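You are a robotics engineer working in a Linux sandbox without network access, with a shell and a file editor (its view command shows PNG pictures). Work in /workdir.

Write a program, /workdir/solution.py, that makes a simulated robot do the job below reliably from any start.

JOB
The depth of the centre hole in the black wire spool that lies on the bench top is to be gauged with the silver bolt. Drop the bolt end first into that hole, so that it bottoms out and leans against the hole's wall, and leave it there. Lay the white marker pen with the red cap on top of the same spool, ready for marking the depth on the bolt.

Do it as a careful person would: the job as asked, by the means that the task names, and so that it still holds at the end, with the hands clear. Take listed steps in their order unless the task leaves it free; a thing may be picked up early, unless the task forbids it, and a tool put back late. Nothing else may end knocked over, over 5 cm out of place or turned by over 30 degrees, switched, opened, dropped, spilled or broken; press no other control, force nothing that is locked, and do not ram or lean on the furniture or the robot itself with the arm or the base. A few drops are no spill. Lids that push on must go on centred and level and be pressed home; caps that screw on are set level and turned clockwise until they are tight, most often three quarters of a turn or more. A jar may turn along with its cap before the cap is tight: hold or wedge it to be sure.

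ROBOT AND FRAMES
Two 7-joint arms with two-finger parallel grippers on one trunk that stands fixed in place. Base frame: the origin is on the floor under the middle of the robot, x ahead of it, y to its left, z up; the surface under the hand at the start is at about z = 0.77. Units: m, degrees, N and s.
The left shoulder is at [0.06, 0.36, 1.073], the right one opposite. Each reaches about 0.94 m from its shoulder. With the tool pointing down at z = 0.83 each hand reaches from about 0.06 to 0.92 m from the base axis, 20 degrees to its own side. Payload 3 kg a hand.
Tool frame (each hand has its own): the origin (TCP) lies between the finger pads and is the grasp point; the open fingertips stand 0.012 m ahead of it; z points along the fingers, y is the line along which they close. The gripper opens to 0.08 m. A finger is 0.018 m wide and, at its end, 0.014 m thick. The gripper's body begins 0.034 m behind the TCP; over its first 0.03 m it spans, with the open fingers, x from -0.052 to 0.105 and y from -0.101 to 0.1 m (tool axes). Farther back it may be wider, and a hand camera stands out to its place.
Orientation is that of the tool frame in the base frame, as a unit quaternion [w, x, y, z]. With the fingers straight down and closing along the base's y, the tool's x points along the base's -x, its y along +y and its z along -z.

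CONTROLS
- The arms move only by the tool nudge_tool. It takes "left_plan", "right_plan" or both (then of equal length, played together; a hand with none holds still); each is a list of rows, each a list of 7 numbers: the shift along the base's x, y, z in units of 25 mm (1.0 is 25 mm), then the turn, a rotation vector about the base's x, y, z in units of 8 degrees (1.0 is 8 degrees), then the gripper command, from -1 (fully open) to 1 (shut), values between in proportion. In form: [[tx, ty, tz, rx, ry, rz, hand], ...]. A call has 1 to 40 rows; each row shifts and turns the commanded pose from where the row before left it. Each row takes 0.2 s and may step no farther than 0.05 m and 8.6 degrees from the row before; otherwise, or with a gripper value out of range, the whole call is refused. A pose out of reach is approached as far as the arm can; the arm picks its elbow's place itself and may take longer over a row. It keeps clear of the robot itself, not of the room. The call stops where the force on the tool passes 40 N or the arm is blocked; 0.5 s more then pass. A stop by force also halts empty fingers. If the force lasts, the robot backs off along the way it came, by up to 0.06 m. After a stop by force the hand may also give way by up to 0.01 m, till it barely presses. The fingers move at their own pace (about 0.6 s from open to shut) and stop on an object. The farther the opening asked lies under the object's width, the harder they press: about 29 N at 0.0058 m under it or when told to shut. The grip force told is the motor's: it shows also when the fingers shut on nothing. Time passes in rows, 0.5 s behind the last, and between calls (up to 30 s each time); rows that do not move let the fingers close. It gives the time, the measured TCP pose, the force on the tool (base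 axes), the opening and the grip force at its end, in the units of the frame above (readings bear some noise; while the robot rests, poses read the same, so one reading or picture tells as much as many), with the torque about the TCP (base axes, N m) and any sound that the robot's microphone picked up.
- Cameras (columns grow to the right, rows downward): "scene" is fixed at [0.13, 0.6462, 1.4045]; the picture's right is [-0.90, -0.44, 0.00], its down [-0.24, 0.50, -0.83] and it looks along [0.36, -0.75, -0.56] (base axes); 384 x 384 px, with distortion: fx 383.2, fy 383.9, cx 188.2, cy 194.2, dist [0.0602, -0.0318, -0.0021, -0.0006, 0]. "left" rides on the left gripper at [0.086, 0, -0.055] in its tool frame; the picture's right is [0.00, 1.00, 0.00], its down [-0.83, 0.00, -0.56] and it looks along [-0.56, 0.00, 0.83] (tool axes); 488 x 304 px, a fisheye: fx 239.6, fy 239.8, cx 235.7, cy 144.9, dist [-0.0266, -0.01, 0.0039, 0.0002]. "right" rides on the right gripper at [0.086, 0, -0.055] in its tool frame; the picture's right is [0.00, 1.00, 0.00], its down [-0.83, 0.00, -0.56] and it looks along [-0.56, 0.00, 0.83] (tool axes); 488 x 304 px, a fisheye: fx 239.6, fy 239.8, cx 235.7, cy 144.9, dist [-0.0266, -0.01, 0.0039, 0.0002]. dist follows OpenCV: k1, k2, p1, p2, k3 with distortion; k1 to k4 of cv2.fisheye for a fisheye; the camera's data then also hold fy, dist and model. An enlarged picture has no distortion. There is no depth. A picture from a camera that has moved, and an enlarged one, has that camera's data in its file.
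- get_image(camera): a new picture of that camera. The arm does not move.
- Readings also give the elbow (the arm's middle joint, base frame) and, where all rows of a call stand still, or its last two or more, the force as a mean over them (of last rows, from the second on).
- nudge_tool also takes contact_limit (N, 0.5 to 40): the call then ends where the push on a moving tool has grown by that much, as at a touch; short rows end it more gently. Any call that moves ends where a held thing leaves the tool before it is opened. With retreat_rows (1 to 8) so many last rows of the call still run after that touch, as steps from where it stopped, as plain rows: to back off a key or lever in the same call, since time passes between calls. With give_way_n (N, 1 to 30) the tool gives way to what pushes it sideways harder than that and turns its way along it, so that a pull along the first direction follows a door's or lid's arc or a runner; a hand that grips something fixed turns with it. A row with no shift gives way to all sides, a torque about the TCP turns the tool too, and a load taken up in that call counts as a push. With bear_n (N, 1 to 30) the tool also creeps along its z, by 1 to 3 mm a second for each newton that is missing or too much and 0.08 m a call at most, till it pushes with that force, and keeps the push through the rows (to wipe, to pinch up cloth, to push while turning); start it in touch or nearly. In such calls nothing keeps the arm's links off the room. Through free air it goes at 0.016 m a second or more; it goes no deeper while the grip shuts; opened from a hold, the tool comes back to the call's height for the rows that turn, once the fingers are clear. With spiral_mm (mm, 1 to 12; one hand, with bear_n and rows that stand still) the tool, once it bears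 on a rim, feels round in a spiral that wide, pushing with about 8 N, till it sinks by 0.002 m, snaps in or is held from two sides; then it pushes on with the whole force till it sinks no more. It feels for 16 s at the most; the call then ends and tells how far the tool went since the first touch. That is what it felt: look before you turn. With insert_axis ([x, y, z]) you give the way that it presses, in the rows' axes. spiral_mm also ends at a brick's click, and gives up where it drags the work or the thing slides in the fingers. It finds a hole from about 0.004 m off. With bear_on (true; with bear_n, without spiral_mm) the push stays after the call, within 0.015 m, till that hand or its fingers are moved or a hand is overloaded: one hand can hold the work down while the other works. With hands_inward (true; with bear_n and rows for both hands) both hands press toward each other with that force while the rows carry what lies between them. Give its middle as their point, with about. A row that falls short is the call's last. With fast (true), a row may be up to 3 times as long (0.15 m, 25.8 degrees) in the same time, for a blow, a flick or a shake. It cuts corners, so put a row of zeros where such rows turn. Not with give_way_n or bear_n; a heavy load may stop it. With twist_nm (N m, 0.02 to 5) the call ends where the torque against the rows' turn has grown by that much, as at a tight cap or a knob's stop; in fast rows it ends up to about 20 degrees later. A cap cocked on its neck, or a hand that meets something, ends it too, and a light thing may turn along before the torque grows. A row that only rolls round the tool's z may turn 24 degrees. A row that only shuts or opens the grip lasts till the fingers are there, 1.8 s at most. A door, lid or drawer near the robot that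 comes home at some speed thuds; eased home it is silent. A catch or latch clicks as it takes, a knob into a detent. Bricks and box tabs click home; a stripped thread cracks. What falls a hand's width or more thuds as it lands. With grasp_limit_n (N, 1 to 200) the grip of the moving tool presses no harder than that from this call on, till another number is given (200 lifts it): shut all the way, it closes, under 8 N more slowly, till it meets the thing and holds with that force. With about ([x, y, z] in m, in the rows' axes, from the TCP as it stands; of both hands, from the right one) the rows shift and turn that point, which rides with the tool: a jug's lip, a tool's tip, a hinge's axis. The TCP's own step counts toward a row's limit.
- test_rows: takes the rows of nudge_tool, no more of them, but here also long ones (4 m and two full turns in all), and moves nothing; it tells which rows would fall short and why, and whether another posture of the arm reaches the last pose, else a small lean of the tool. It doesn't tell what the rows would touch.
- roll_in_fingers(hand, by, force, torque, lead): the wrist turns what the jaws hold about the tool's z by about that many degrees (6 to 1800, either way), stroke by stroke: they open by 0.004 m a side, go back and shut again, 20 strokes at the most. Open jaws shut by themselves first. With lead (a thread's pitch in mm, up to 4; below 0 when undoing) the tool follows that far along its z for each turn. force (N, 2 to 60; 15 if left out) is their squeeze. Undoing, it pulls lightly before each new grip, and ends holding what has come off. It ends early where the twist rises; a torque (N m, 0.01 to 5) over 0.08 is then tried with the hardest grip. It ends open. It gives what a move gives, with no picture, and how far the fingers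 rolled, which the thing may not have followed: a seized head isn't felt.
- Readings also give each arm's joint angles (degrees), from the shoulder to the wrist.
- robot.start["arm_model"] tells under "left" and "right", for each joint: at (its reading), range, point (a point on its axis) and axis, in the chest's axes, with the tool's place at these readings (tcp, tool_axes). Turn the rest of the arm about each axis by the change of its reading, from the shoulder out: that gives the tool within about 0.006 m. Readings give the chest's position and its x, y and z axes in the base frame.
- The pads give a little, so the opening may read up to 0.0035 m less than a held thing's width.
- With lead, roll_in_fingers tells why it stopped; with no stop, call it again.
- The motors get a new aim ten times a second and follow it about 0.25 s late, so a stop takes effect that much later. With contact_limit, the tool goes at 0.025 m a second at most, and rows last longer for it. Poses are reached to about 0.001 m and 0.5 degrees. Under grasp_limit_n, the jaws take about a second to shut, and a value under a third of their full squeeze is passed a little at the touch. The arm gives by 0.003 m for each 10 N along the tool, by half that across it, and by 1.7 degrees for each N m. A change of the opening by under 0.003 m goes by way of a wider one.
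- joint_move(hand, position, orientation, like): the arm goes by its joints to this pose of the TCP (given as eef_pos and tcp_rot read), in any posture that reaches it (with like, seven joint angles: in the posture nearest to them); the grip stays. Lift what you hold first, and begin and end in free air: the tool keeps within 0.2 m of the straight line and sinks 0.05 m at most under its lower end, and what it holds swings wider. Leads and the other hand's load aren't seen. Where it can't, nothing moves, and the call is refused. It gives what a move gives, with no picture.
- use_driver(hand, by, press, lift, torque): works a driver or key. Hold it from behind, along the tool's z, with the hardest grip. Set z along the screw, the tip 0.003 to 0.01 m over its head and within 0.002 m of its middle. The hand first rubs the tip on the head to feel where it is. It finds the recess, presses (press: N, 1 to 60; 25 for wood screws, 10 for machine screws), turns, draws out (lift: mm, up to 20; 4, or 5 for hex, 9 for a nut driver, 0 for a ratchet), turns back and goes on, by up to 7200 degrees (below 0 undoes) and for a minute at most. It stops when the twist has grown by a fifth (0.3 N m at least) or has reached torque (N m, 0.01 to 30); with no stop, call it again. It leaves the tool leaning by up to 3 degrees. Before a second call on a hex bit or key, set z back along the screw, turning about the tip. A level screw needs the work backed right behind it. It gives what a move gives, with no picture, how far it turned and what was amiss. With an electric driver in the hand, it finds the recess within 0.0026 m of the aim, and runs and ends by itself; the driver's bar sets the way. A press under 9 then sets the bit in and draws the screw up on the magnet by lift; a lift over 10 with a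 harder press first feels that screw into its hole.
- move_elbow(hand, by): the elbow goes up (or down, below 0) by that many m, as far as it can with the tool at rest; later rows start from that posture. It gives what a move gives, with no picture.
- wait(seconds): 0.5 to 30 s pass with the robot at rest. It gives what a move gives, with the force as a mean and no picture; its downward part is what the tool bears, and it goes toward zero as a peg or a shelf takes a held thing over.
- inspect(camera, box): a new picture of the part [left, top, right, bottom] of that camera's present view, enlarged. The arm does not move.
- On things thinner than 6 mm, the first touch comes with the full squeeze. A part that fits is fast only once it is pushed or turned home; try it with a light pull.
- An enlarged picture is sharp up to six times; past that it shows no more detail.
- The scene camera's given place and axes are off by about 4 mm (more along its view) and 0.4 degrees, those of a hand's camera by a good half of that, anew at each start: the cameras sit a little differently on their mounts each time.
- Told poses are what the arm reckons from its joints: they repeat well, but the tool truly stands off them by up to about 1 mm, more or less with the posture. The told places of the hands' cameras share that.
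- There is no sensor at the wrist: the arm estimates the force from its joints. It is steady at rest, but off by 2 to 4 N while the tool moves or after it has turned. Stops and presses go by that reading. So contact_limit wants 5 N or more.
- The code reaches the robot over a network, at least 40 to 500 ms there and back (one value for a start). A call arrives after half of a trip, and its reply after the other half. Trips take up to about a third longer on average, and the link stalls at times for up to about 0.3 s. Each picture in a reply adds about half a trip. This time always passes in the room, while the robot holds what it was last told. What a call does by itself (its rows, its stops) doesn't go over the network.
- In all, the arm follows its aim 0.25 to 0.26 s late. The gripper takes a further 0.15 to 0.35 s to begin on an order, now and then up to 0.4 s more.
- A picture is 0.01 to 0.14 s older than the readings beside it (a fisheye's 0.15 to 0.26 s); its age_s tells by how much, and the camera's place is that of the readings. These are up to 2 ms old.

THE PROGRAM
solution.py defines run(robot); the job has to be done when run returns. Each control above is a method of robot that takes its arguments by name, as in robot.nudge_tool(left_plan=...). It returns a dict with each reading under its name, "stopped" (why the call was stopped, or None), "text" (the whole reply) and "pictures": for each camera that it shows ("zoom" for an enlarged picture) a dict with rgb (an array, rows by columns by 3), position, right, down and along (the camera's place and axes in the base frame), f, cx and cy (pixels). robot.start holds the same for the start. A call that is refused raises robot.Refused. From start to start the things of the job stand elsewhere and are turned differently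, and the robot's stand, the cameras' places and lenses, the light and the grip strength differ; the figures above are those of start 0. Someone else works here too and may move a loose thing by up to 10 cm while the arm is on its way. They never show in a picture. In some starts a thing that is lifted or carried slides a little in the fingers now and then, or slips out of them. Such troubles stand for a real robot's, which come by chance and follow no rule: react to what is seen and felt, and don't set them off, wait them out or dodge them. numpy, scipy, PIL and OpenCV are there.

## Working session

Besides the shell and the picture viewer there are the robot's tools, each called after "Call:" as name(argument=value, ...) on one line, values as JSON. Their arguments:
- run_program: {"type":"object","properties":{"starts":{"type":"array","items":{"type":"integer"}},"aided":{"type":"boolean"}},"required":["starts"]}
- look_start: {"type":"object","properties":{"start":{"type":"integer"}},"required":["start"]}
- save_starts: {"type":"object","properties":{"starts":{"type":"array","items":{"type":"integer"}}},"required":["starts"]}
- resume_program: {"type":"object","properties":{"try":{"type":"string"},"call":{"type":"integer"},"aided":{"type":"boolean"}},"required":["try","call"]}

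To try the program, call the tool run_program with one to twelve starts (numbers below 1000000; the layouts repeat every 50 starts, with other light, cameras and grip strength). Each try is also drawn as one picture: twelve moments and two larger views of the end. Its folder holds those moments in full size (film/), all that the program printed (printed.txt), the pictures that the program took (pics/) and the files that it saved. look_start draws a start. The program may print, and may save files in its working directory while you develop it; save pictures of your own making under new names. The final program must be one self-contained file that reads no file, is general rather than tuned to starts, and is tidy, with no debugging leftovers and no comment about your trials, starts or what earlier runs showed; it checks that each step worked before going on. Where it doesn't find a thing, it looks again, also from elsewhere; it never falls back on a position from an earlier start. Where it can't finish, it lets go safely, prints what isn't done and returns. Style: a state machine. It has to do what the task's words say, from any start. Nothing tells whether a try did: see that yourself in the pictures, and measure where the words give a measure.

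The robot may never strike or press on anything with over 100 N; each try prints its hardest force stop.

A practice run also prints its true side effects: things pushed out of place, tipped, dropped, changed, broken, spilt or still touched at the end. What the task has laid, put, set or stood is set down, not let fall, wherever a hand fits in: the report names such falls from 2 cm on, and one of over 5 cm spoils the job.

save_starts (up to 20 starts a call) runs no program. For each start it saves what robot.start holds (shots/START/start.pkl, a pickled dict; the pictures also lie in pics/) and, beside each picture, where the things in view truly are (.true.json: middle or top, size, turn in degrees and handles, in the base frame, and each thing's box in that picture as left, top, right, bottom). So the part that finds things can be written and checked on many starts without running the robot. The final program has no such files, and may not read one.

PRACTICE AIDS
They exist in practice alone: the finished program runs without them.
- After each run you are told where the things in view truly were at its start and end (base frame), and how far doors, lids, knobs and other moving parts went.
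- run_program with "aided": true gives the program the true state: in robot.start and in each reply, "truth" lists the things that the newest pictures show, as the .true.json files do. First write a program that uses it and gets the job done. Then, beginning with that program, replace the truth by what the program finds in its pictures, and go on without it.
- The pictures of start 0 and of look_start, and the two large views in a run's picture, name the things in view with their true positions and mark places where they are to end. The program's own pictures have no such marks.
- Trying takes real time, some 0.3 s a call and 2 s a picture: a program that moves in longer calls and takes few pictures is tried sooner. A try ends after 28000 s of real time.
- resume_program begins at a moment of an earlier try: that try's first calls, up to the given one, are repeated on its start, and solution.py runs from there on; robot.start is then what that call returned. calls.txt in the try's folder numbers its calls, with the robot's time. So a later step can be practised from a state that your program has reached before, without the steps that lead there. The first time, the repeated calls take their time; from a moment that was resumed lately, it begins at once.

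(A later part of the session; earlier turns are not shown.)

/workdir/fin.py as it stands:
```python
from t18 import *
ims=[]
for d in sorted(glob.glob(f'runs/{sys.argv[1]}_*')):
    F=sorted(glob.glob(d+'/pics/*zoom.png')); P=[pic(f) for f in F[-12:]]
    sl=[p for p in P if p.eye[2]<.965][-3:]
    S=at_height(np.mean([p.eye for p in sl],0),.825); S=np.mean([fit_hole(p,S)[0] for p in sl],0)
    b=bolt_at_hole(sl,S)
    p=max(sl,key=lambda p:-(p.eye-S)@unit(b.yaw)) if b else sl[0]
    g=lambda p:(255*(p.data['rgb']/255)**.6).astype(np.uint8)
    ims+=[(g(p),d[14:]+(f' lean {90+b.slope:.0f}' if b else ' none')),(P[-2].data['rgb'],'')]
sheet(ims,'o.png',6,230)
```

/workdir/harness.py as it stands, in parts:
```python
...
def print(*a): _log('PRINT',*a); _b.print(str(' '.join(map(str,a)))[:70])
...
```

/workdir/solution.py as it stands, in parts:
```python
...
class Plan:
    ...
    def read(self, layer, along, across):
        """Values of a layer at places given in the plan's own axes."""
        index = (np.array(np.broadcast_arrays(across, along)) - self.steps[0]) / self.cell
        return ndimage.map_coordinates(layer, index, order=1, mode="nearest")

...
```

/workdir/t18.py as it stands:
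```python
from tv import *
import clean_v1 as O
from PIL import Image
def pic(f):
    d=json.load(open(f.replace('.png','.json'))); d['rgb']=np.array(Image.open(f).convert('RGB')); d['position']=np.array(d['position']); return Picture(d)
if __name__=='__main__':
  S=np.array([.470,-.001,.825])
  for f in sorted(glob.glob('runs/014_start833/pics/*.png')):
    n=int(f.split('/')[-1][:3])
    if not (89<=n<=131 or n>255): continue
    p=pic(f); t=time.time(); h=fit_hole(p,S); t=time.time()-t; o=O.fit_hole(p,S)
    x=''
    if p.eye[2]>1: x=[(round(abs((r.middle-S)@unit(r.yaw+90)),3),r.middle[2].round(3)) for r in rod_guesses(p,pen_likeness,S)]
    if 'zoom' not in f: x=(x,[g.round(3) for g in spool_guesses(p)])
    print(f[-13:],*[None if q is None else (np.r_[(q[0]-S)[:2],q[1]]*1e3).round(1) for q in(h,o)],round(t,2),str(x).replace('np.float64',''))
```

```bash
cd /workdir && python3 - <<'E'
import glob
from collections import defaultdict
R=defaultdict(lambda:[0,0,0])
for d in sorted(glob.glob('runs/0*')):
    n=int(d[5:8])
    s=open(d+'/solution.py').read()
    if 'development harness' in s or 'class Job' not in s: continue
    t=open(d+'/printed.txt').read(); R[n][0]+=1; R[n][1]+='slipped' in t; R[n][2]+=t.count('slipped')
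print(dict(R))
E
diff <(sed -n '/    def grasp/,/    def look_down/p;/^class Grip/,/^HEAD_GRIPS/p;/    def pick(/,/    def hover_over/p;/    def play/,/    def choose/p' clean_v3.py) <(sed -n '/    def grasp/,/    def look_down/p;/^class Grip/,/^HEAD_GRIPS/p;/    def pick(/,/    def hover_over/p;/    def play/,/    def choose/p' solution.py); sed -e "s/{sys.argv\[1\]}_\*/{sys.argv[1]}_*/; s/sheet(ims,'o.png',6,230)/sheet(ims,'o.png',10,150)/" fin.py > fin2.py; python3 fin2.py '03[67]'
```

```text
{14: [12, 5, 11], 16: [12, 4, 5], 17: [12, 3, 9], 18: [12, 2, 3], 22: [12, 4, 5], 23: [12, 2, 4], 24: [12, 3, 4], 25: [7, 2, 2], 26: [7, 1, 1], 35: [12, 5, 9], 36: [10, 5, 5], 37: [10, 4, 9]}
9a10
>     slack: float = 0.014    # how much wider than the rod the fingers open
14c15
<         return self.width + 0.014 + 0.018 * np.tan(np.radians(abs(self.skew)))
---
>         return self.width + self.slack
47c48
<     def move(self, *way):
---
>     def move(self, *way, wary=False):
49c50
<         stopped = self.play(way, 0.03, **({"contact_limit": 20} if near_machines else {}))
---
>         stopped = self.play(way, 0.03, **({"contact_limit": 20} if wary or near_machines else {}))
63a65,70
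>     def approach(self, pose):
>         """Come to hover over a pose, warily from the height at which things may be met."""
>         hover = pose.raised(HOVER)
>         self.travel(hover.above(TRAVEL_Z))
>         self.move(hover, wary=True)
> 
76,77c83,84
<     def look_down(self, point, distance, yaw=0):
<     def pick(self):
---
>     def look_down(self, point, distance, yaw=0, slant=0):
>     def pick(self, grips):
80c87
<         grips = [grip for grip in thing.grips if grip.clears(thing.rod, self.spool)]
---
>         grips = [grip for grip in grips if grip.clears(thing.rod, self.spool)]
85,87c92,94
<         arm.opening = self.grip.opening
<         arm.travel(pose.raised(HOVER))
<         if not (thing.stayed or thing.lies_at(arm.picture(), thing.rod)):
---
>         arm.opening, self.resting_pose = self.grip.opening, pose
>         arm.approach(pose)
>         if not (thing.stayed or thing.rod.upright or thing.lies_at(arm.picture(), thing.rod)):
```

View /workdir/o.png

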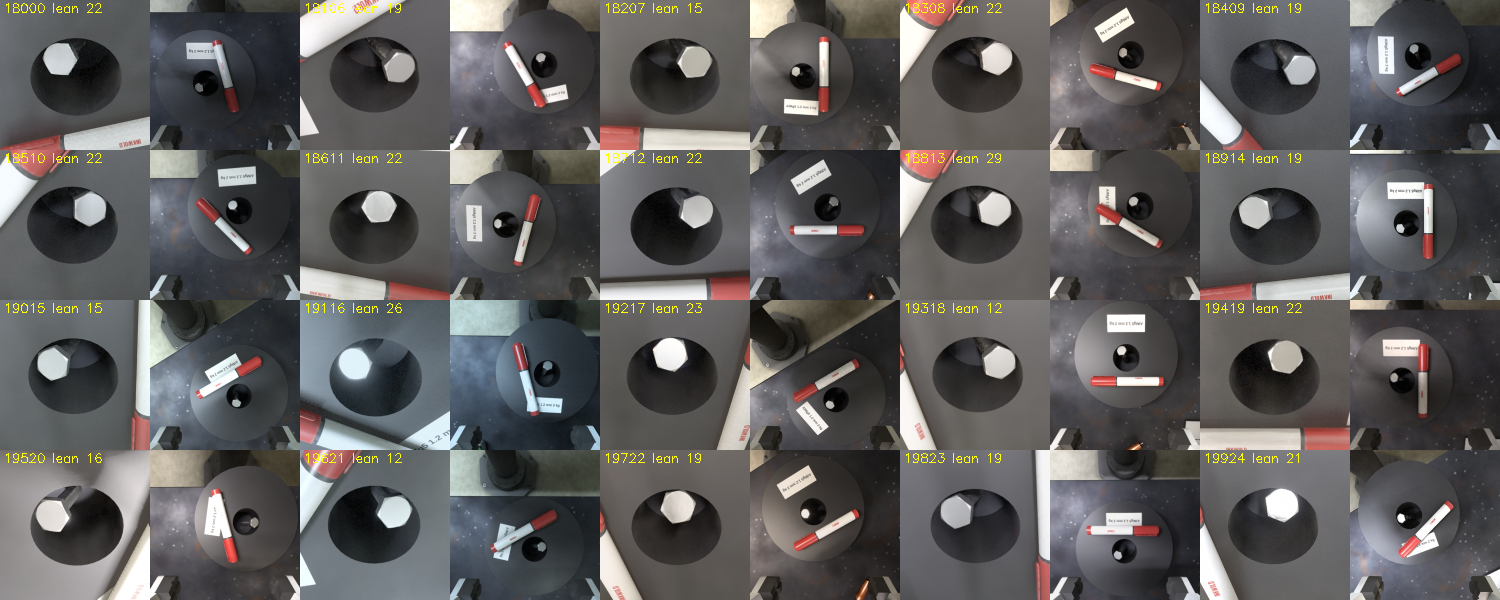

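Call:
run_program(starts=[20025,20126,20227,20328,20429,20530,20631,20732,20833,20934])

```text
start 20025: the program ran to its end; ended at 230 s after 108 calls; force stops 0; side effects: none; picture: runs/038_start20025/film.png
truly, at the start (base frame, m): bolt middle [0.627, 0.245, 0.779], turned -112.0 degrees; welding wire spool middle [0.445, -0.066, 0.797], turned 179.0 degrees; marker pen middle [0.398, -0.28, 0.779], turned -91.0 degrees; abrasive sponge middle [0.665, -0.32, 0.786]; aluminium test plate middle [0.73, 0.175, 0.773], turned -92.0 degrees; torch trigger middle [0.757, -0.233, 0.788], slid to -0.0 (shut 0.0, open 0.005); welding torch middle [0.761, -0.201, 0.788], turned -145.0 degrees; wire brush middle [0.775, 0.4, 0.79], turned -86.0 degrees; pliers middle [0.672, 0.41, 0.778], turned -94.0 degrees; front push clamp lever middle [0.977, 0.043, 0.969], turned to -0.0 degrees (shut 0.0, open 72.0); rusty steel flat bar middle [0.85, 0.265, 0.772], turned -90.0 degrees; front push clamp link middle [0.989, 0.043, 0.938], turned to -0.0 degrees (shut 0.0, open 36.0); gas nozzle middle [0.75, -0.038, 0.788], turned -145.0 degrees
truly, at the end (base frame, m): bolt middle [0.439, -0.07, 0.799], turned 36.0 degrees; welding wire spool middle [0.445, -0.066, 0.797], turned 179.0 degrees; marker pen middle [0.487, -0.064, 0.834], turned -89.0 degrees; pliers middle [0.672, 0.41, 0.778], turned -94.0 degrees; abrasive sponge middle [0.665, -0.32, 0.786]
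truly, parts that move: torch trigger slides from 0 (shut) to 5 (open) mm: -0 at the start, -0 to -0 on the way, -0 at the end; front push clamp lever turns from 0 (shut) to 72 (open) degrees: -0 at the start, -0 to -0 on the way, -0 at the end; front push clamp link turns from 0 (shut) to 36 (open) degrees: -0 at the start, -0 to -0 on the way, -0 at the end; arc switch turns from 0 (shut) to 60 (open) degrees: 0 at the start, 0 to 0 on the way, 0 at the end; work lamp switch turns from 0 (shut) to 60 (open) degrees: 60 at the start, 60 to 60 on the way, 60 at the end
The bolt has moved.
Done: the bolt leans in the hole and the pen lies on the spool.

start 20126: the program ran to its end; ended at 252 s after 108 calls; force stops 0; side effects: none; picture: runs/038_start20126/film.png
truly, at the start (base frame, m): bolt middle [0.58, 0.159, 0.779], turned -87.0 degrees; welding wire spool middle [0.462, -0.044, 0.797], turned 9.0 degrees; marker pen middle [0.441, -0.268, 0.779], turned 20.0 degrees; abrasive sponge middle [0.665, -0.27, 0.786]; torch trigger middle [0.757, -0.183, 0.788], slid to -0.0 (shut 0.0, open 0.005); welding torch middle [0.761, -0.151, 0.788], turned -145.0 degrees; aluminium test plate middle [0.73, 0.225, 0.773], turned -92.0 degrees; wire brush middle [0.775, 0.45, 0.79], turned -86.0 degrees; gas nozzle middle [0.75, 0.012, 0.788], turned -145.0 degrees; pliers middle [0.672, 0.46, 0.778], turned -94.0 degrees; front push clamp lever middle [0.977, 0.093, 0.969], turned to -0.0 degrees (shut 0.0, open 72.0); rusty steel flat bar middle [0.85, 0.315, 0.772], turned -90.0 degrees
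truly, at the end (base frame, m): bolt middle [0.46, -0.049, 0.799], turned 55.0 degrees; welding wire spool middle [0.462, -0.044, 0.797], turned 9.0 degrees; marker pen middle [0.44, -0.007, 0.834], turned 30.0 degrees; pliers middle [0.672, 0.46, 0.778], turned -94.0 degrees
truly, parts that move: torch trigger slides from 0 (shut) to 5 (open) mm: -0 at the start, -0 to -0 on the way, -0 at the end; front push clamp lever turns from 0 (shut) to 72 (open) degrees: -0 at the start, -0 to -0 on the way, -0 at the end; front push clamp link turns from 0 (shut) to 36 (open) degrees: -0 at the start, -0 to -0 on the way, -0 at the end
The bolt has moved.
Done: the bolt leans in the hole and the pen lies on the spool.

start 20227: the program ran to its end; ended at 299 s after 138 calls; force stops 0; side effects: none; picture: runs/038_start20227/film.png
truly, at the start (base frame, m): bolt middle [0.507, 0.215, 0.779], turned 155.0 degrees; welding wire spool middle [0.48, 0.0, 0.797], turned -90.0 degrees; marker pen middle [0.369, -0.232, 0.779], turned -109.0 degrees; abrasive sponge middle [0.615, -0.27, 0.786]; torch trigger middle [0.707, -0.183, 0.788], slid to -0.0 (shut 0.0, open 0.005); welding torch middle [0.711, -0.151, 0.788], turned -145.0 degrees; aluminium test plate middle [0.68, 0.225, 0.773], turned -92.0 degrees; gas nozzle middle [0.7, 0.012, 0.788], turned -145.0 degrees; front push clamp lever middle [0.927, 0.093, 0.969], turned to -0.0 degrees (shut 0.0, open 72.0); front push clamp link middle [0.939, 0.093, 0.938], turned to -0.0 degrees (shut 0.0, open 36.0); wire brush middle [0.725, 0.45, 0.79], turned -86.0 degrees; rusty steel flat bar middle [0.8, 0.315, 0.772], turned -90.0 degrees; pliers middle [0.622, 0.459, 0.778], turned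 -94.0 degrees
truly, at the end (base frame, m): bolt middle [0.472, 0.001, 0.799], turned 15.0 degrees; welding wire spool middle [0.48, 0.0, 0.797], turned -90.0 degrees; marker pen middle [0.521, -0.01, 0.834], turned -105.0 degrees; pliers middle [0.622, 0.459, 0.778], turned -94.0 degrees; abrasive sponge middle [0.615, -0.27, 0.786]; arc switch middle [0.688, 0.635, 0.832], turned to 0.0 degrees (shut 0.0, open 60.0)
truly, parts that move: torch trigger slides from 0 (shut) to 5 (open) mm: -0 at the start, -0 to -0 on the way, -0 at the end; front push clamp lever turns from 0 (shut) to 72 (open) degrees: -0 at the start, -0 to -0 on the way, -0 at the end; front push clamp link turns from 0 (shut) to 36 (open) degrees: -0 at the start, -0 to -0 on the way, -0 at the end; arc switch turns from 0 (shut) to 60 (open) degrees: 0 at the start, 0 to 0 on the way, 0 at the end
The bolt has moved.
lay_pen: the held thing slipped out
Done: the bolt leans in the hole and the pen lies on the spool.

start 20328: the program ran to its end; ended at 288 s after 144 calls; force stops 0; side effects: none; picture: runs/038_start20328/film.png
truly, at the start (base frame, m): bolt middle [0.467, 0.081, 0.779], turned 7.0 degrees; welding wire spool middle [0.53, -0.05, 0.797], turned -90.0 degrees; marker pen middle [0.492, -0.307, 0.779], turned -168.0 degrees; aluminium test plate middle [0.73, 0.175, 0.773], turned -92.0 degrees; abrasive sponge middle [0.665, -0.32, 0.786]; pliers middle [0.672, 0.41, 0.778], turned -94.0 degrees; wire brush middle [0.775, 0.4, 0.79], turned -86.0 degrees; gas nozzle middle [0.75, -0.038, 0.788], turned -145.0 degrees; rusty steel flat bar middle [0.85, 0.265, 0.772], turned -90.0 degrees
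truly, at the end (base frame, m): bolt middle [0.525, -0.052, 0.799], turned 44.0 degrees; welding wire spool middle [0.53, -0.05, 0.797], turned -90.0 degrees; marker pen middle [0.561, -0.078, 0.834], turned -135.0 degrees; pliers middle [0.672, 0.41, 0.778], turned -94.0 degrees; abrasive sponge middle [0.665, -0.32, 0.786]
truly, parts that move: torch trigger slides from 0 (shut) to 5 (open) mm: -0 at the start, -0 to -0 on the way, -0 at the end
free_bolt: the held thing slipped out
Done: the bolt leans in the hole and the pen lies on the spool.

start 20429: the program ran to its end; ended at 259 s after 128 calls; force stops 0; side effects: none; picture: runs/038_start20429/film.png
truly, at the start (base frame, m): bolt middle [0.739, 0.158, 0.779], turned -40.0 degrees; welding wire spool middle [0.58, 0.05, 0.797], turned -90.0 degrees; marker pen middle [0.553, -0.175, 0.779], turned -44.0 degrees; abrasive sponge middle [0.715, -0.22, 0.786]; aluminium test plate middle [0.78, 0.275, 0.773], turned -92.0 degrees; torch trigger middle [0.807, -0.133, 0.788], slid to -0.0 (shut 0.0, open 0.005); welding torch middle [0.811, -0.101, 0.788], turned -145.0 degrees; pliers middle [0.722, 0.509, 0.778], turned -94.0 degrees; gas nozzle middle [0.8, 0.062, 0.788], turned -145.0 degrees; wire brush middle [0.825, 0.5, 0.79], turned -86.0 degrees
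truly, at the end (base frame, m): bolt middle [0.581, 0.044, 0.799], turned 88.0 degrees; welding wire spool middle [0.58, 0.05, 0.797], turned -90.0 degrees; marker pen middle [0.537, 0.051, 0.834], turned -90.0 degrees
truly, parts that move: torch trigger slides from 0 (shut) to 5 (open) mm: -0 at the start, -0 to -0 on the way, -0 at the end; front push clamp lever turns from 0 (shut) to 72 (open) degrees: -0 at the start, -0 to -0 on the way, -0 at the end; front push clamp link turns from 0 (shut) to 36 (open) degrees: -0 at the start, -0 to -0 on the way, -0 at the end
The bolt has moved.
Done: the bolt leans in the hole and the pen lies on the spool.

start 20530: the program ran to its end; ended at 337 s after 166 calls; force stops 0; side effects: none; picture: runs/038_start20530/film.png
truly, at the start (base frame, m): bolt middle [0.508, 0.369, 0.779], turned -96.0 degrees; welding wire spool middle [0.53, -0.05, 0.797], turned -90.0 degrees; marker pen middle [0.449, -0.299, 0.779], turned 44.0 degrees; abrasive sponge middle [0.665, -0.32, 0.786]; torch trigger middle [0.757, -0.233, 0.788], slid to -0.0 (shut 0.0, open 0.005); welding torch middle [0.761, -0.201, 0.788], turned -145.0 degrees; gas nozzle middle [0.75, -0.038, 0.788], turned -145.0 degrees; aluminium test plate middle [0.73, 0.175, 0.773], turned -92.0 degrees; pliers middle [0.672, 0.409, 0.778], turned -94.0 degrees; wire brush middle [0.775, 0.4, 0.79], turned -86.0 degrees
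truly, at the end (base frame, m): bolt middle [0.528, -0.057, 0.799], turned 64.0 degrees; welding wire spool middle [0.53, -0.05, 0.797], turned -90.0 degrees; marker pen middle [0.501, -0.021, 0.834], turned 45.0 degrees; pliers middle [0.672, 0.409, 0.778], turned -94.0 degrees; abrasive sponge middle [0.665, -0.32, 0.786]
truly, parts that move: torch trigger slides from 0 (shut) to 5 (open) mm: -0 at the start, -0 to -0 on the way, -0 at the end; front push clamp lever turns from 0 (shut) to 72 (open) degrees: -0 at the start, -0 to -0 on the way, -0 at the end; front push clamp link turns from 0 (shut) to 36 (open) degrees: -0 at the start, -0 to -0 on the way, -0 at the end; arc switch turns from 0 (shut) to 60 (open) degrees: 0 at the start, 0 to 0 on the way, 0 at the end; work lamp switch turns from 0 (shut) to 60 (open) degrees: 60 at the start, 60 to 60 on the way, 60 at the end
The bolt has moved.
drop_bolt: the held thing slipped out
lay_pen: the held thing slipped out
Done: the bolt leans in the hole and the pen lies on the spool.

start 20631: the program ran to its end; ended at 243 s after 97 calls; force stops 0; side effects: none; picture: runs/038_start20631/film.png
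truly, at the start (base frame, m): bolt middle [0.695, 0.087, 0.779], turned -115.0 degrees; welding wire spool middle [0.53, 0.0, 0.797], turned -90.0 degrees; marker pen middle [0.444, -0.222, 0.779], turned 132.0 degrees; abrasive sponge middle [0.665, -0.27, 0.786]; aluminium test plate middle [0.73, 0.225, 0.773], turned -92.0 degrees; gas nozzle middle [0.75, 0.012, 0.788], turned -145.0 degrees; torch trigger middle [0.757, -0.183, 0.788], slid to -0.0 (shut 0.0, open 0.005); welding torch middle [0.761, -0.151, 0.788], turned -145.0 degrees; front push clamp lever middle [0.977, 0.093, 0.969], turned to -0.0 degrees (shut 0.0, open 72.0)
truly, at the end (base frame, m): bolt middle [0.527, -0.005, 0.799], turned 53.0 degrees; welding wire spool middle [0.53, 0.0, 0.797], turned -90.0 degrees; marker pen middle [0.562, 0.031, 0.834], turned 135.0 degrees; pliers middle [0.672, 0.459, 0.778], turned -94.0 degrees
truly, parts that move: torch trigger slides from 0 (shut) to 5 (open) mm: -0 at the start, -0 to -0 on the way, -0 at the end; front push clamp lever turns from 0 (shut) to 72 (open) degrees: -0 at the start, -0 to -0 on the way, -0 at the end; front push clamp link turns from 0 (shut) to 36 (open) degrees: -0 at the start, -0 to -0 on the way, -0 at the end; front push clamp plunger slides from 0 (shut) to 35 (open) mm: 0.7 at the start, 0.7 to 0.7 on the way, 0.7 at the end
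Done: the bolt leans in the hole and the pen lies on the spool.

start 20732: the program ran to its end; ended at 229 s after 97 calls; force stops 0; side effects: none; picture: runs/038_start20732/film.png
truly, at the start (base frame, m): bolt middle [0.513, 0.352, 0.779], turned -88.0 degrees; welding wire spool middle [0.462, 0.109, 0.797], turned 173.0 degrees; marker pen middle [0.524, -0.239, 0.779], turned -72.0 degrees; abrasive sponge middle [0.665, -0.27, 0.786]; pliers middle [0.672, 0.46, 0.778], turned -94.0 degrees; gas nozzle middle [0.75, 0.012, 0.788], turned -145.0 degrees; torch trigger middle [0.757, -0.183, 0.788], slid to -0.0 (shut 0.0, open 0.005); welding torch middle [0.761, -0.151, 0.788], turned -145.0 degrees; aluminium test plate middle [0.73, 0.225, 0.773], turned -92.0 degrees; wire brush middle [0.775, 0.45, 0.79], turned -86.0 degrees
truly, at the end (base frame, m): bolt middle [0.456, 0.106, 0.799], turned 57.0 degrees; welding wire spool middle [0.462, 0.109, 0.797], turned 173.0 degrees; marker pen middle [0.5, 0.121, 0.834], turned -75.0 degrees; pliers middle [0.672, 0.46, 0.778], turned -94.0 degrees
truly, parts that move: torch trigger slides from 0 (shut) to 5 (open) mm: -0 at the start, -0 to -0 on the way, -0 at the end; arc switch turns from 0 (shut) to 60 (open) degrees: 0 at the start, 0 to 0 on the way, 0 at the end; work lamp switch turns from 0 (shut) to 60 (open) degrees: 60 at the start, 60 to 60 on the way, 60 at the end; front push clamp lever turns from 0 (shut) to 72 (open) degrees: -0 at the start, -0 to -0 on the way, -0 at the end; front push clamp link turns from 0 (shut) to 36 (open) degrees: -0 at the start, -0 to -0 on the way, -0 at the end
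Done: the bolt leans in the hole and the pen lies on the spool.

start 20833: the program ran to its end; ended at 221 s after 111 calls; force stops 0; side effects: none; picture: runs/038_start20833/film.png
truly, at the start (base frame, m): bolt middle [0.427, 0.328, 0.779], turned 14.0 degrees; welding wire spool middle [0.47, -0.001, 0.797], turned 90.0 degrees; marker pen middle [0.472, -0.242, 0.779], turned -140.0 degrees; abrasive sponge middle [0.665, -0.27, 0.786]; torch trigger middle [0.757, -0.183, 0.788], slid to -0.0 (shut 0.0, open 0.005); welding torch middle [0.761, -0.151, 0.788], turned -145.0 degrees; gas nozzle middle [0.75, 0.012, 0.788], turned -145.0 degrees; aluminium test plate middle [0.73, 0.225, 0.773], turned -92.0 degrees; pliers middle [0.672, 0.459, 0.778], turned -94.0 degrees; wire brush middle [0.775, 0.45, 0.79], turned -86.0 degrees; rusty steel flat bar middle [0.85, 0.315, 0.772], turned -90.0 degrees; front push clamp lever middle [0.977, 0.093, 0.969], turned to -0.0 degrees (shut 0.0, open 72.0)
truly, at the end (base frame, m): bolt middle [0.464, 0.002, 0.799], turned 9.0 degrees; welding wire spool middle [0.47, -0.001, 0.797], turned 90.0 degrees; marker pen middle [0.501, -0.03, 0.834], turned -135.0 degrees; pliers middle [0.672, 0.459, 0.778], turned -94.0 degrees
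truly, parts that move: torch trigger slides from 0 (shut) to 5 (open) mm: -0 at the start, -0 to -0 on the way, -0 at the end; front push clamp lever turns from 0 (shut) to 72 (open) degrees: -0 at the start, -0 to -0 on the way, -0 at the end; arc switch turns from 0 (shut) to 60 (open) degrees: 0 at the start, 0 to 0 on the way, 0 at the end
The pen has moved.
Done: the bolt leans in the hole and the pen lies on the spool.

start 20934: the program ran to its end; ended at 346 s after 155 calls; force stops 0; side effects: none; picture: runs/038_start20934/film.png
truly, at the start (base frame, m): bolt middle [0.391, 0.283, 0.779], turned 150.0 degrees; welding wire spool middle [0.45, 0.007, 0.797], turned 83.0 degrees; marker pen middle [0.487, -0.225, 0.779], turned 69.0 degrees; abrasive sponge middle [0.665, -0.27, 0.786]; aluminium test plate middle [0.73, 0.225, 0.773], turned -92.0 degrees; torch trigger middle [0.757, -0.183, 0.788], slid to -0.0 (shut 0.0, open 0.005); pliers middle [0.672, 0.459, 0.778], turned -94.0 degrees; wire brush middle [0.775, 0.45, 0.79], turned -86.0 degrees; welding torch middle [0.761, -0.151, 0.788], turned -145.0 degrees
truly, at the end (base frame, m): bolt middle [0.451, 0.002, 0.799], turned 112.0 degrees; welding wire spool middle [0.45, 0.007, 0.797], turned 83.0 degrees; marker pen middle [0.411, 0.016, 0.834], turned 75.0 degrees; pliers middle [0.672, 0.459, 0.778], turned -94.0 degrees
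truly, parts that move: torch trigger slides from 0 (shut) to 5 (open) mm: -0 at the start, -0 to -0 on the way, -0 at the end
The bolt has moved.
drop_bolt: the held thing slipped out
Done: the bolt leans in the hole and the pen lies on the spool.
```

Call:
run_program(starts=[21035,21136,21237,21338,21439,21540,21641,21742,21843,21944])

```text
start 21035: the program ran to its end; ended at 240 s after 108 calls; force stops 0; side effects: none; picture: runs/039_start21035/film.png
truly, at the start (base frame, m): bolt middle [0.64, 0.261, 0.779], turned -122.0 degrees; welding wire spool middle [0.53, -0.05, 0.797], turned -90.0 degrees; marker pen middle [0.481, -0.263, 0.779], turned -125.0 degrees; abrasive sponge middle [0.665, -0.32, 0.786]; torch trigger middle [0.757, -0.233, 0.788], slid to -0.0 (shut 0.0, open 0.005); welding torch middle [0.761, -0.201, 0.788], turned -145.0 degrees; gas nozzle middle [0.75, -0.038, 0.788], turned -145.0 degrees; aluminium test plate middle [0.73, 0.175, 0.773], turned -92.0 degrees; pliers middle [0.672, 0.409, 0.778], turned -94.0 degrees; wire brush middle [0.775, 0.4, 0.79], turned -86.0 degrees
truly, at the end (base frame, m): bolt middle [0.528, -0.054, 0.799], turned 48.0 degrees; welding wire spool middle [0.53, -0.05, 0.797], turned -90.0 degrees; marker pen middle [0.566, -0.069, 0.834], turned -120.0 degrees; pliers middle [0.672, 0.409, 0.778], turned -94.0 degrees; abrasive sponge middle [0.665, -0.32, 0.786]
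truly, parts that move: torch trigger slides from 0 (shut) to 5 (open) mm: -0 at the start, -0 to -0 on the way, -0 at the end; front push clamp lever turns from 0 (shut) to 72 (open) degrees: -0 at the start, -0 to -0 on the way, -0 at the end; front push clamp link turns from 0 (shut) to 36 (open) degrees: -0 at the start, -0 to -0 on the way, -0 at the end; arc switch turns from 0 (shut) to 60 (open) degrees: 0 at the start, 0 to 0 on the way, 0 at the end; work lamp switch turns from 0 (shut) to 60 (open) degrees: 60 at the start, 60 to 60 on the way, 60 at the end
The bolt has moved.
Done: the bolt leans in the hole and the pen lies on the spool.

start 21136: the program ran to its end; ended at 202 s after 97 calls; force stops 0; side effects: none; picture: runs/039_start21136/film.png
truly, at the start (base frame, m): bolt middle [0.659, 0.22, 0.779], turned -82.0 degrees; welding wire spool middle [0.58, 0.0, 0.797], turned -90.0 degrees; marker pen middle [0.546, -0.244, 0.779], turned -91.0 degrees; abrasive sponge middle [0.715, -0.27, 0.786]; torch trigger middle [0.807, -0.183, 0.788], slid to -0.0 (shut 0.0, open 0.005); welding torch middle [0.811, -0.151, 0.788], turned -145.0 degrees; aluminium test plate middle [0.78, 0.225, 0.773], turned -92.0 degrees; gas nozzle middle [0.8, 0.012, 0.788], turned -145.0 degrees; pliers middle [0.722, 0.46, 0.778], turned -94.0 degrees; wire brush middle [0.825, 0.45, 0.79], turned -86.0 degrees
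truly, at the end (base frame, m): bolt middle [0.581, -0.006, 0.799], turned 87.0 degrees; welding wire spool middle [0.58, 0.0, 0.797], turned -90.0 degrees; marker pen middle [0.535, 0.001, 0.834], turned -90.0 degrees
truly, parts that move: torch trigger slides from 0 (shut) to 5 (open) mm: -0 at the start, -0 to -0 on the way, -0 at the end; arc switch turns from 0 (shut) to 60 (open) degrees: 0 at the start, 0 to 0 on the way, 0 at the end
Done: the bolt leans in the hole and the pen lies on the spool.

start 21237: the program ran to its end; ended at 199 s after 97 calls; force stops 0; side effects: none; picture: runs/039_start21237/film.png
truly, at the start (base frame, m): bolt middle [0.536, 0.257, 0.779], turned -74.0 degrees; welding wire spool middle [0.409, 0.024, 0.797], turned 177.0 degrees; marker pen middle [0.368, -0.198, 0.779], turned 70.0 degrees; abrasive sponge middle [0.615, -0.27, 0.786]; torch trigger middle [0.707, -0.183, 0.788], slid to -0.0 (shut 0.0, open 0.005); welding torch middle [0.711, -0.151, 0.788], turned -145.0 degrees; aluminium test plate middle [0.68, 0.225, 0.773], turned -92.0 degrees; wire brush middle [0.725, 0.45, 0.79], turned -86.0 degrees; pliers middle [0.622, 0.459, 0.778], turned -94.0 degrees; rusty steel flat bar middle [0.8, 0.315, 0.772], turned -90.0 degrees; gas nozzle middle [0.7, 0.012, 0.788], turned -145.0 degrees; front push clamp lever middle [0.927, 0.093, 0.969], turned to -0.0 degrees (shut 0.0, open 72.0); front push clamp link middle [0.939, 0.093, 0.938], turned to -0.0 degrees (shut 0.0, open 36.0); arc switch middle [0.688, 0.635, 0.832], turned to 0.0 degrees (shut 0.0, open 60.0)
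truly, at the end (base frame, m): bolt middle [0.405, 0.019, 0.799], turned 43.0 degrees; welding wire spool middle [0.409, 0.024, 0.797], turned 177.0 degrees; marker pen middle [0.451, 0.012, 0.834], turned 75.0 degrees; pliers middle [0.622, 0.459, 0.778], turned -94.0 degrees; abrasive sponge middle [0.615, -0.27, 0.786]; arc switch middle [0.688, 0.635, 0.832], turned to 0.0 degrees (shut 0.0, open 60.0)
truly, parts that move: torch trigger slides from 0 (shut) to 5 (open) mm: -0 at the start, -0 to -0 on the way, -0 at the end; front push clamp lever turns from 0 (shut) to 72 (open) degrees: -0 at the start, -0 to -0 on the way, -0 at the end; front push clamp link turns from 0 (shut) to 36 (open) degrees: -0 at the start, -0 to -0 on the way, -0 at the end; arc switch turns from 0 (shut) to 60 (open) degrees: 0 at the start, 0 to 0 on the way, 0 at the end
Done: the bolt leans in the hole and the pen lies on the spool.

start 21338: the program ran to its end; ended at 216 s after 97 calls; force stops 0; side effects: none; picture: runs/039_start21338/film.png
truly, at the start (base frame, m): bolt middle [0.628, 0.254, 0.779], turned -45.0 degrees; welding wire spool middle [0.507, -0.02, 0.797], turned -96.0 degrees; marker pen middle [0.525, -0.242, 0.779], turned -102.0 degrees; abrasive sponge middle [0.715, -0.27, 0.786]; aluminium test plate middle [0.78, 0.225, 0.773], turned -92.0 degrees; torch trigger middle [0.807, -0.183, 0.788], slid to -0.0 (shut 0.0, open 0.005); gas nozzle middle [0.8, 0.012, 0.788], turned -145.0 degrees; front push clamp lever middle [1.027, 0.093, 0.969], turned to -0.0 degrees (shut 0.0, open 72.0); welding torch middle [0.811, -0.151, 0.788], turned -145.0 degrees; wire brush middle [0.825, 0.45, 0.79], turned -86.0 degrees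; front push clamp link middle [1.039, 0.093, 0.938], turned to -0.0 degrees (shut 0.0, open 36.0); rusty steel flat bar middle [0.9, 0.315, 0.772], turned -90.0 degrees; pliers middle [0.722, 0.459, 0.778], turned -94.0 degrees
truly, at the end (base frame, m): bolt middle [0.501, -0.022, 0.799], turned 46.0 degrees; welding wire spool middle [0.507, -0.02, 0.797], turned -96.0 degrees; marker pen middle [0.548, -0.029, 0.834], turned -105.0 degrees
truly, parts that move: torch trigger slides from 0 (shut) to 5 (open) mm: -0 at the start, -0 to -0 on the way, -0 at the end; front push clamp lever turns from 0 (shut) to 72 (open) degrees: -0 at the start, -0 to -0 on the way, -0 at the end; front push clamp link turns from 0 (shut) to 36 (open) degrees: -0 at the start, -0 to -0 on the way, -0 at the end; arc switch turns from 0 (shut) to 60 (open) degrees: 0 at the start, 0 to 0 on the way, 0 at the end
Done: the bolt leans in the hole and the pen lies on the spool.

start 21439: the program ran to its end; ended at 215 s after 108 calls; force stops 0; side effects: none; picture: runs/039_start21439/film.png
truly, at the start (base frame, m): bolt middle [0.414, 0.281, 0.779], turned 88.0 degrees; welding wire spool middle [0.409, 0.006, 0.797], turned 99.0 degrees; marker pen middle [0.476, -0.193, 0.779], turned -126.0 degrees; aluminium test plate middle [0.68, 0.275, 0.773], turned -92.0 degrees; gas nozzle middle [0.7, 0.062, 0.788], turned -145.0 degrees; abrasive sponge middle [0.615, -0.22, 0.786]; front push clamp lever middle [0.927, 0.143, 0.969], turned to -0.0 degrees (shut 0.0, open 72.0); torch trigger middle [0.707, -0.133, 0.788], slid to -0.0 (shut 0.0, open 0.005); front push clamp link middle [0.939, 0.143, 0.938], turned to -0.0 degrees (shut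 0.0, open 36.0); rusty steel flat bar middle [0.8, 0.365, 0.772], turned -90.0 degrees; wire brush middle [0.725, 0.5, 0.79], turned -86.0 degrees; welding torch middle [0.711, -0.101, 0.788], turned -145.0 degrees; pliers middle [0.622, 0.51, 0.778], turned -94.0 degrees
truly, at the end (base frame, m): bolt middle [0.414, 0.0, 0.799], turned 103.0 degrees; welding wire spool middle [0.409, 0.006, 0.797], turned 99.0 degrees; marker pen middle [0.371, 0.029, 0.834], turned -120.0 degrees; pliers middle [0.622, 0.51, 0.778], turned -94.0 degrees
truly, parts that move: front push clamp lever turns from 0 (shut) to 72 (open) degrees: -0 at the start, -0 to -0 on the way, -0 at the end; torch trigger slides from 0 (shut) to 5 (open) mm: -0 at the start, -0 to -0 on the way, -0 at the end; front push clamp link turns from 0 (shut) to 36 (open) degrees: -0 at the start, -0 to -0 on the way, -0 at the end
The bolt has moved.
Done: the bolt leans in the hole and the pen lies on the spool.

start 21540: the program ran to its end; ended at 301 s after 144 calls; force stops 0; side effects: none; picture: runs/039_start21540/film.png
truly, at the start (base frame, m): bolt middle [0.499, 0.234, 0.779], turned 139.0 degrees; welding wire spool middle [0.467, 0.05, 0.797], turned 95.0 degrees; marker pen middle [0.494, -0.182, 0.779], turned 164.0 degrees; abrasive sponge middle [0.665, -0.27, 0.786]; torch trigger middle [0.757, -0.183, 0.788], slid to -0.0 (shut 0.0, open 0.005); pliers middle [0.672, 0.459, 0.778], turned -94.0 degrees; welding torch middle [0.761, -0.151, 0.788], turned -145.0 degrees; wire brush middle [0.775, 0.45, 0.79], turned -86.0 degrees; aluminium test plate middle [0.73, 0.225, 0.773], turned -92.0 degrees; gas nozzle middle [0.75, 0.012, 0.788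], turned -145.0 degrees; arc switch middle [0.738, 0.635, 0.832], turned to 0.0 degrees (shut 0.0, open 60.0); rusty steel flat bar middle [0.85, 0.315, 0.772], turned -90.0 degrees
truly, at the end (base frame, m): bolt middle [0.467, 0.059, 0.798], turned -74.0 degrees; welding wire spool middle [0.467, 0.05, 0.797], turned 95.0 degrees; marker pen middle [0.457, 0.008, 0.834], turned 165.0 degrees; pliers middle [0.672, 0.459, 0.778], turned -94.0 degrees
truly, parts that move: torch trigger slides from 0 (shut) to 5 (open) mm: -0 at the start, -0 to -0 on the way, -0 at the end; arc switch turns from 0 (shut) to 60 (open) degrees: 0 at the start, 0 to 0 on the way, 0 at the end
free_bolt: the held thing slipped out
Done: the bolt leans in the hole and the pen lies on the spool.

start 21641: the program ran to its end; ended at 279 s after 116 calls; force stops 0; side effects: none; picture: runs/039_start21641/film.png
truly, at the start (base frame, m): bolt middle [0.486, 0.229, 0.779], turned 94.0 degrees; welding wire spool middle [0.53, 0.0, 0.797], turned -90.0 degrees; marker pen middle [0.474, -0.295, 0.779], turned 164.0 degrees; aluminium test plate middle [0.73, 0.225, 0.773], turned -92.0 degrees; abrasive sponge middle [0.665, -0.27, 0.786]; front push clamp lever middle [0.977, 0.093, 0.969], turned to -0.0 degrees (shut 0.0, open 72.0); gas nozzle middle [0.75, 0.012, 0.788], turned -145.0 degrees; front push clamp link middle [0.989, 0.093, 0.938], turned to -0.0 degrees (shut 0.0, open 36.0); wire brush middle [0.775, 0.45, 0.79], turned -86.0 degrees; rusty steel flat bar middle [0.85, 0.315, 0.772], turned -90.0 degrees; torch trigger middle [0.757, -0.183, 0.788], slid to -0.0 (shut 0.0, open 0.005); pliers middle [0.672, 0.46, 0.778], turned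 -94.0 degrees; welding torch middle [0.761, -0.151, 0.788], turned -145.0 degrees
truly, at the end (base frame, m): bolt middle [0.531, -0.003, 0.799], turned 118.0 degrees; welding wire spool middle [0.53, 0.0, 0.797], turned -90.0 degrees; marker pen middle [0.543, 0.042, 0.834], turned 165.0 degrees; pliers middle [0.672, 0.46, 0.778], turned -94.0 degrees
truly, parts that move: front push clamp lever turns from 0 (shut) to 72 (open) degrees: -0 at the start, -0 to -0 on the way, -0 at the end; front push clamp link turns from 0 (shut) to 36 (open) degrees: -0 at the start, -0 to -0 on the way, -0 at the end; torch trigger slides from 0 (shut) to 5 (open) mm: -0 at the start, -0 to -0 on the way, -0 at the end
Done: the bolt leans in the hole and the pen lies on the spool.

start 21742: the program ran to its end; ended at 364 s after 167 calls; force stops 0; side effects: none; picture: runs/039_start21742/film.png
truly, at the start (base frame, m): bolt middle [0.596, 0.372, 0.779], turned -139.0 degrees; welding wire spool middle [0.53, 0.0, 0.797], turned -90.0 degrees; marker pen middle [0.501, -0.252, 0.779], turned 110.0 degrees; abrasive sponge middle [0.665, -0.27, 0.786]; aluminium test plate middle [0.73, 0.225, 0.773], turned -92.0 degrees; torch trigger middle [0.757, -0.183, 0.788], slid to -0.0 (shut 0.0, open 0.005); pliers middle [0.672, 0.459, 0.778], turned -94.0 degrees; welding torch middle [0.761, -0.151, 0.788], turned -145.0 degrees
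truly, at the end (base frame, m): bolt middle [0.538, -0.001, 0.799], turned 128.0 degrees; welding wire spool middle [0.53, 0.0, 0.797], turned -90.0 degrees; marker pen middle [0.491, -0.013, 0.834], turned 105.0 degrees; pliers middle [0.672, 0.459, 0.778], turned -94.0 degrees
truly, parts that move: torch trigger slides from 0 (shut) to 5 (open) mm: -0 at the start, -0 to -0 on the way, -0 at the end; front push clamp lever turns from 0 (shut) to 72 (open) degrees: -0 at the start, -0 to -0 on the way, -0 at the end; front push clamp link turns from 0 (shut) to 36 (open) degrees: -0 at the start, -0 to -0 on the way, -0 at the end; arc switch turns from 0 (shut) to 60 (open) degrees: 0 at the start, 0 to 0 on the way, 0 at the end; work lamp switch turns from 0 (shut) to 60 (open) degrees: 60 at the start, 60 to 60 on the way, 60 at the end
drop_bolt: the held thing slipped out
free_bolt: the held thing slipped out
drop_bolt: the held thing slipped out
Done: the bolt leans in the hole and the pen lies on the spool.

start 21843: the program ran to its end; ended at 320 s after 144 calls; force stops 0; side effects: none; picture: runs/039_start21843/film.png
truly, at the start (base frame, m): bolt middle [0.554, 0.124, 0.779], turned -4.0 degrees; welding wire spool middle [0.53, 0.0, 0.797], turned -90.0 degrees; marker pen middle [0.419, -0.186, 0.779], turned -161.0 degrees; abrasive sponge middle [0.665, -0.27, 0.786]; aluminium test plate middle [0.73, 0.225, 0.773], turned -92.0 degrees; torch trigger middle [0.757, -0.183, 0.788], slid to -0.0 (shut 0.0, open 0.005); pliers middle [0.672, 0.459, 0.778], turned -94.0 degrees; wire brush middle [0.775, 0.45, 0.79], turned -86.0 degrees; welding torch middle [0.761, -0.151, 0.788], turned -145.0 degrees
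truly, at the end (base frame, m): bolt middle [0.523, 0.001, 0.799], turned 15.0 degrees; welding wire spool middle [0.53, 0.0, 0.797], turned -90.0 degrees; marker pen middle [0.543, -0.041, 0.834], turned -165.0 degrees; pliers middle [0.672, 0.459, 0.778], turned -94.0 degrees
truly, parts that move: torch trigger slides from 0 (shut) to 5 (open) mm: -0 at the start, -0 to -0 on the way, -0 at the end
free_bolt: the held thing slipped out
Done: the bolt leans in the hole and the pen lies on the spool.

start 21944: the program ran to its end; ended at 230 s after 108 calls; force stops 0; side effects: none; picture: runs/039_start21944/film.png
truly, at the start (base frame, m): bolt middle [0.569, 0.117, 0.779], turned -99.0 degrees; welding wire spool middle [0.53, -0.05, 0.797], turned -90.0 degrees; marker pen middle [0.49, -0.355, 0.779], turned -6.0 degrees; abrasive sponge middle [0.665, -0.32, 0.786]; aluminium test plate middle [0.73, 0.175, 0.773], turned -92.0 degrees; front push clamp lever middle [0.977, 0.043, 0.969], turned to -0.0 degrees (shut 0.0, open 72.0); torch trigger middle [0.757, -0.233, 0.788], slid to -0.0 (shut 0.0, open 0.005); wire brush middle [0.775, 0.4, 0.79], turned -86.0 degrees; gas nozzle middle [0.75, -0.038, 0.788], turned -145.0 degrees; welding torch middle [0.761, -0.201, 0.788], turned -145.0 degrees; front push clamp link middle [0.989, 0.043, 0.938], turned to -0.0 degrees (shut 0.0, open 36.0); rusty steel flat bar middle [0.85, 0.265, 0.772], turned -90.0 degrees; pliers middle [0.672, 0.409, 0.778], turned -94.0 degrees
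truly, at the end (base frame, m): bolt middle [0.524, -0.053, 0.799], turned 44.0 degrees; welding wire spool middle [0.53, -0.05, 0.797], turned -90.0 degrees; marker pen middle [0.561, -0.082, 0.834], turned 45.0 degrees; pliers middle [0.672, 0.409, 0.778], turned -94.0 degrees; abrasive sponge middle [0.665, -0.32, 0.786]
truly, parts that move: front push clamp lever turns from 0 (shut) to 72 (open) degrees: -0 at the start, -0 to -0 on the way, -0 at the end; torch trigger slides from 0 (shut) to 5 (open) mm: -0 at the start, -0 to -0 on the way, -0 at the end; front push clamp link turns from 0 (shut) to 36 (open) degrees: -0 at the start, -0 to -0 on the way, -0 at the end; arc switch turns from 0 (shut) to 60 (open) degrees: 0 at the start, 0 to 0 on the way, 0 at the end
The bolt has moved.
Done: the bolt leans in the hole and the pen lies on the spool.
```

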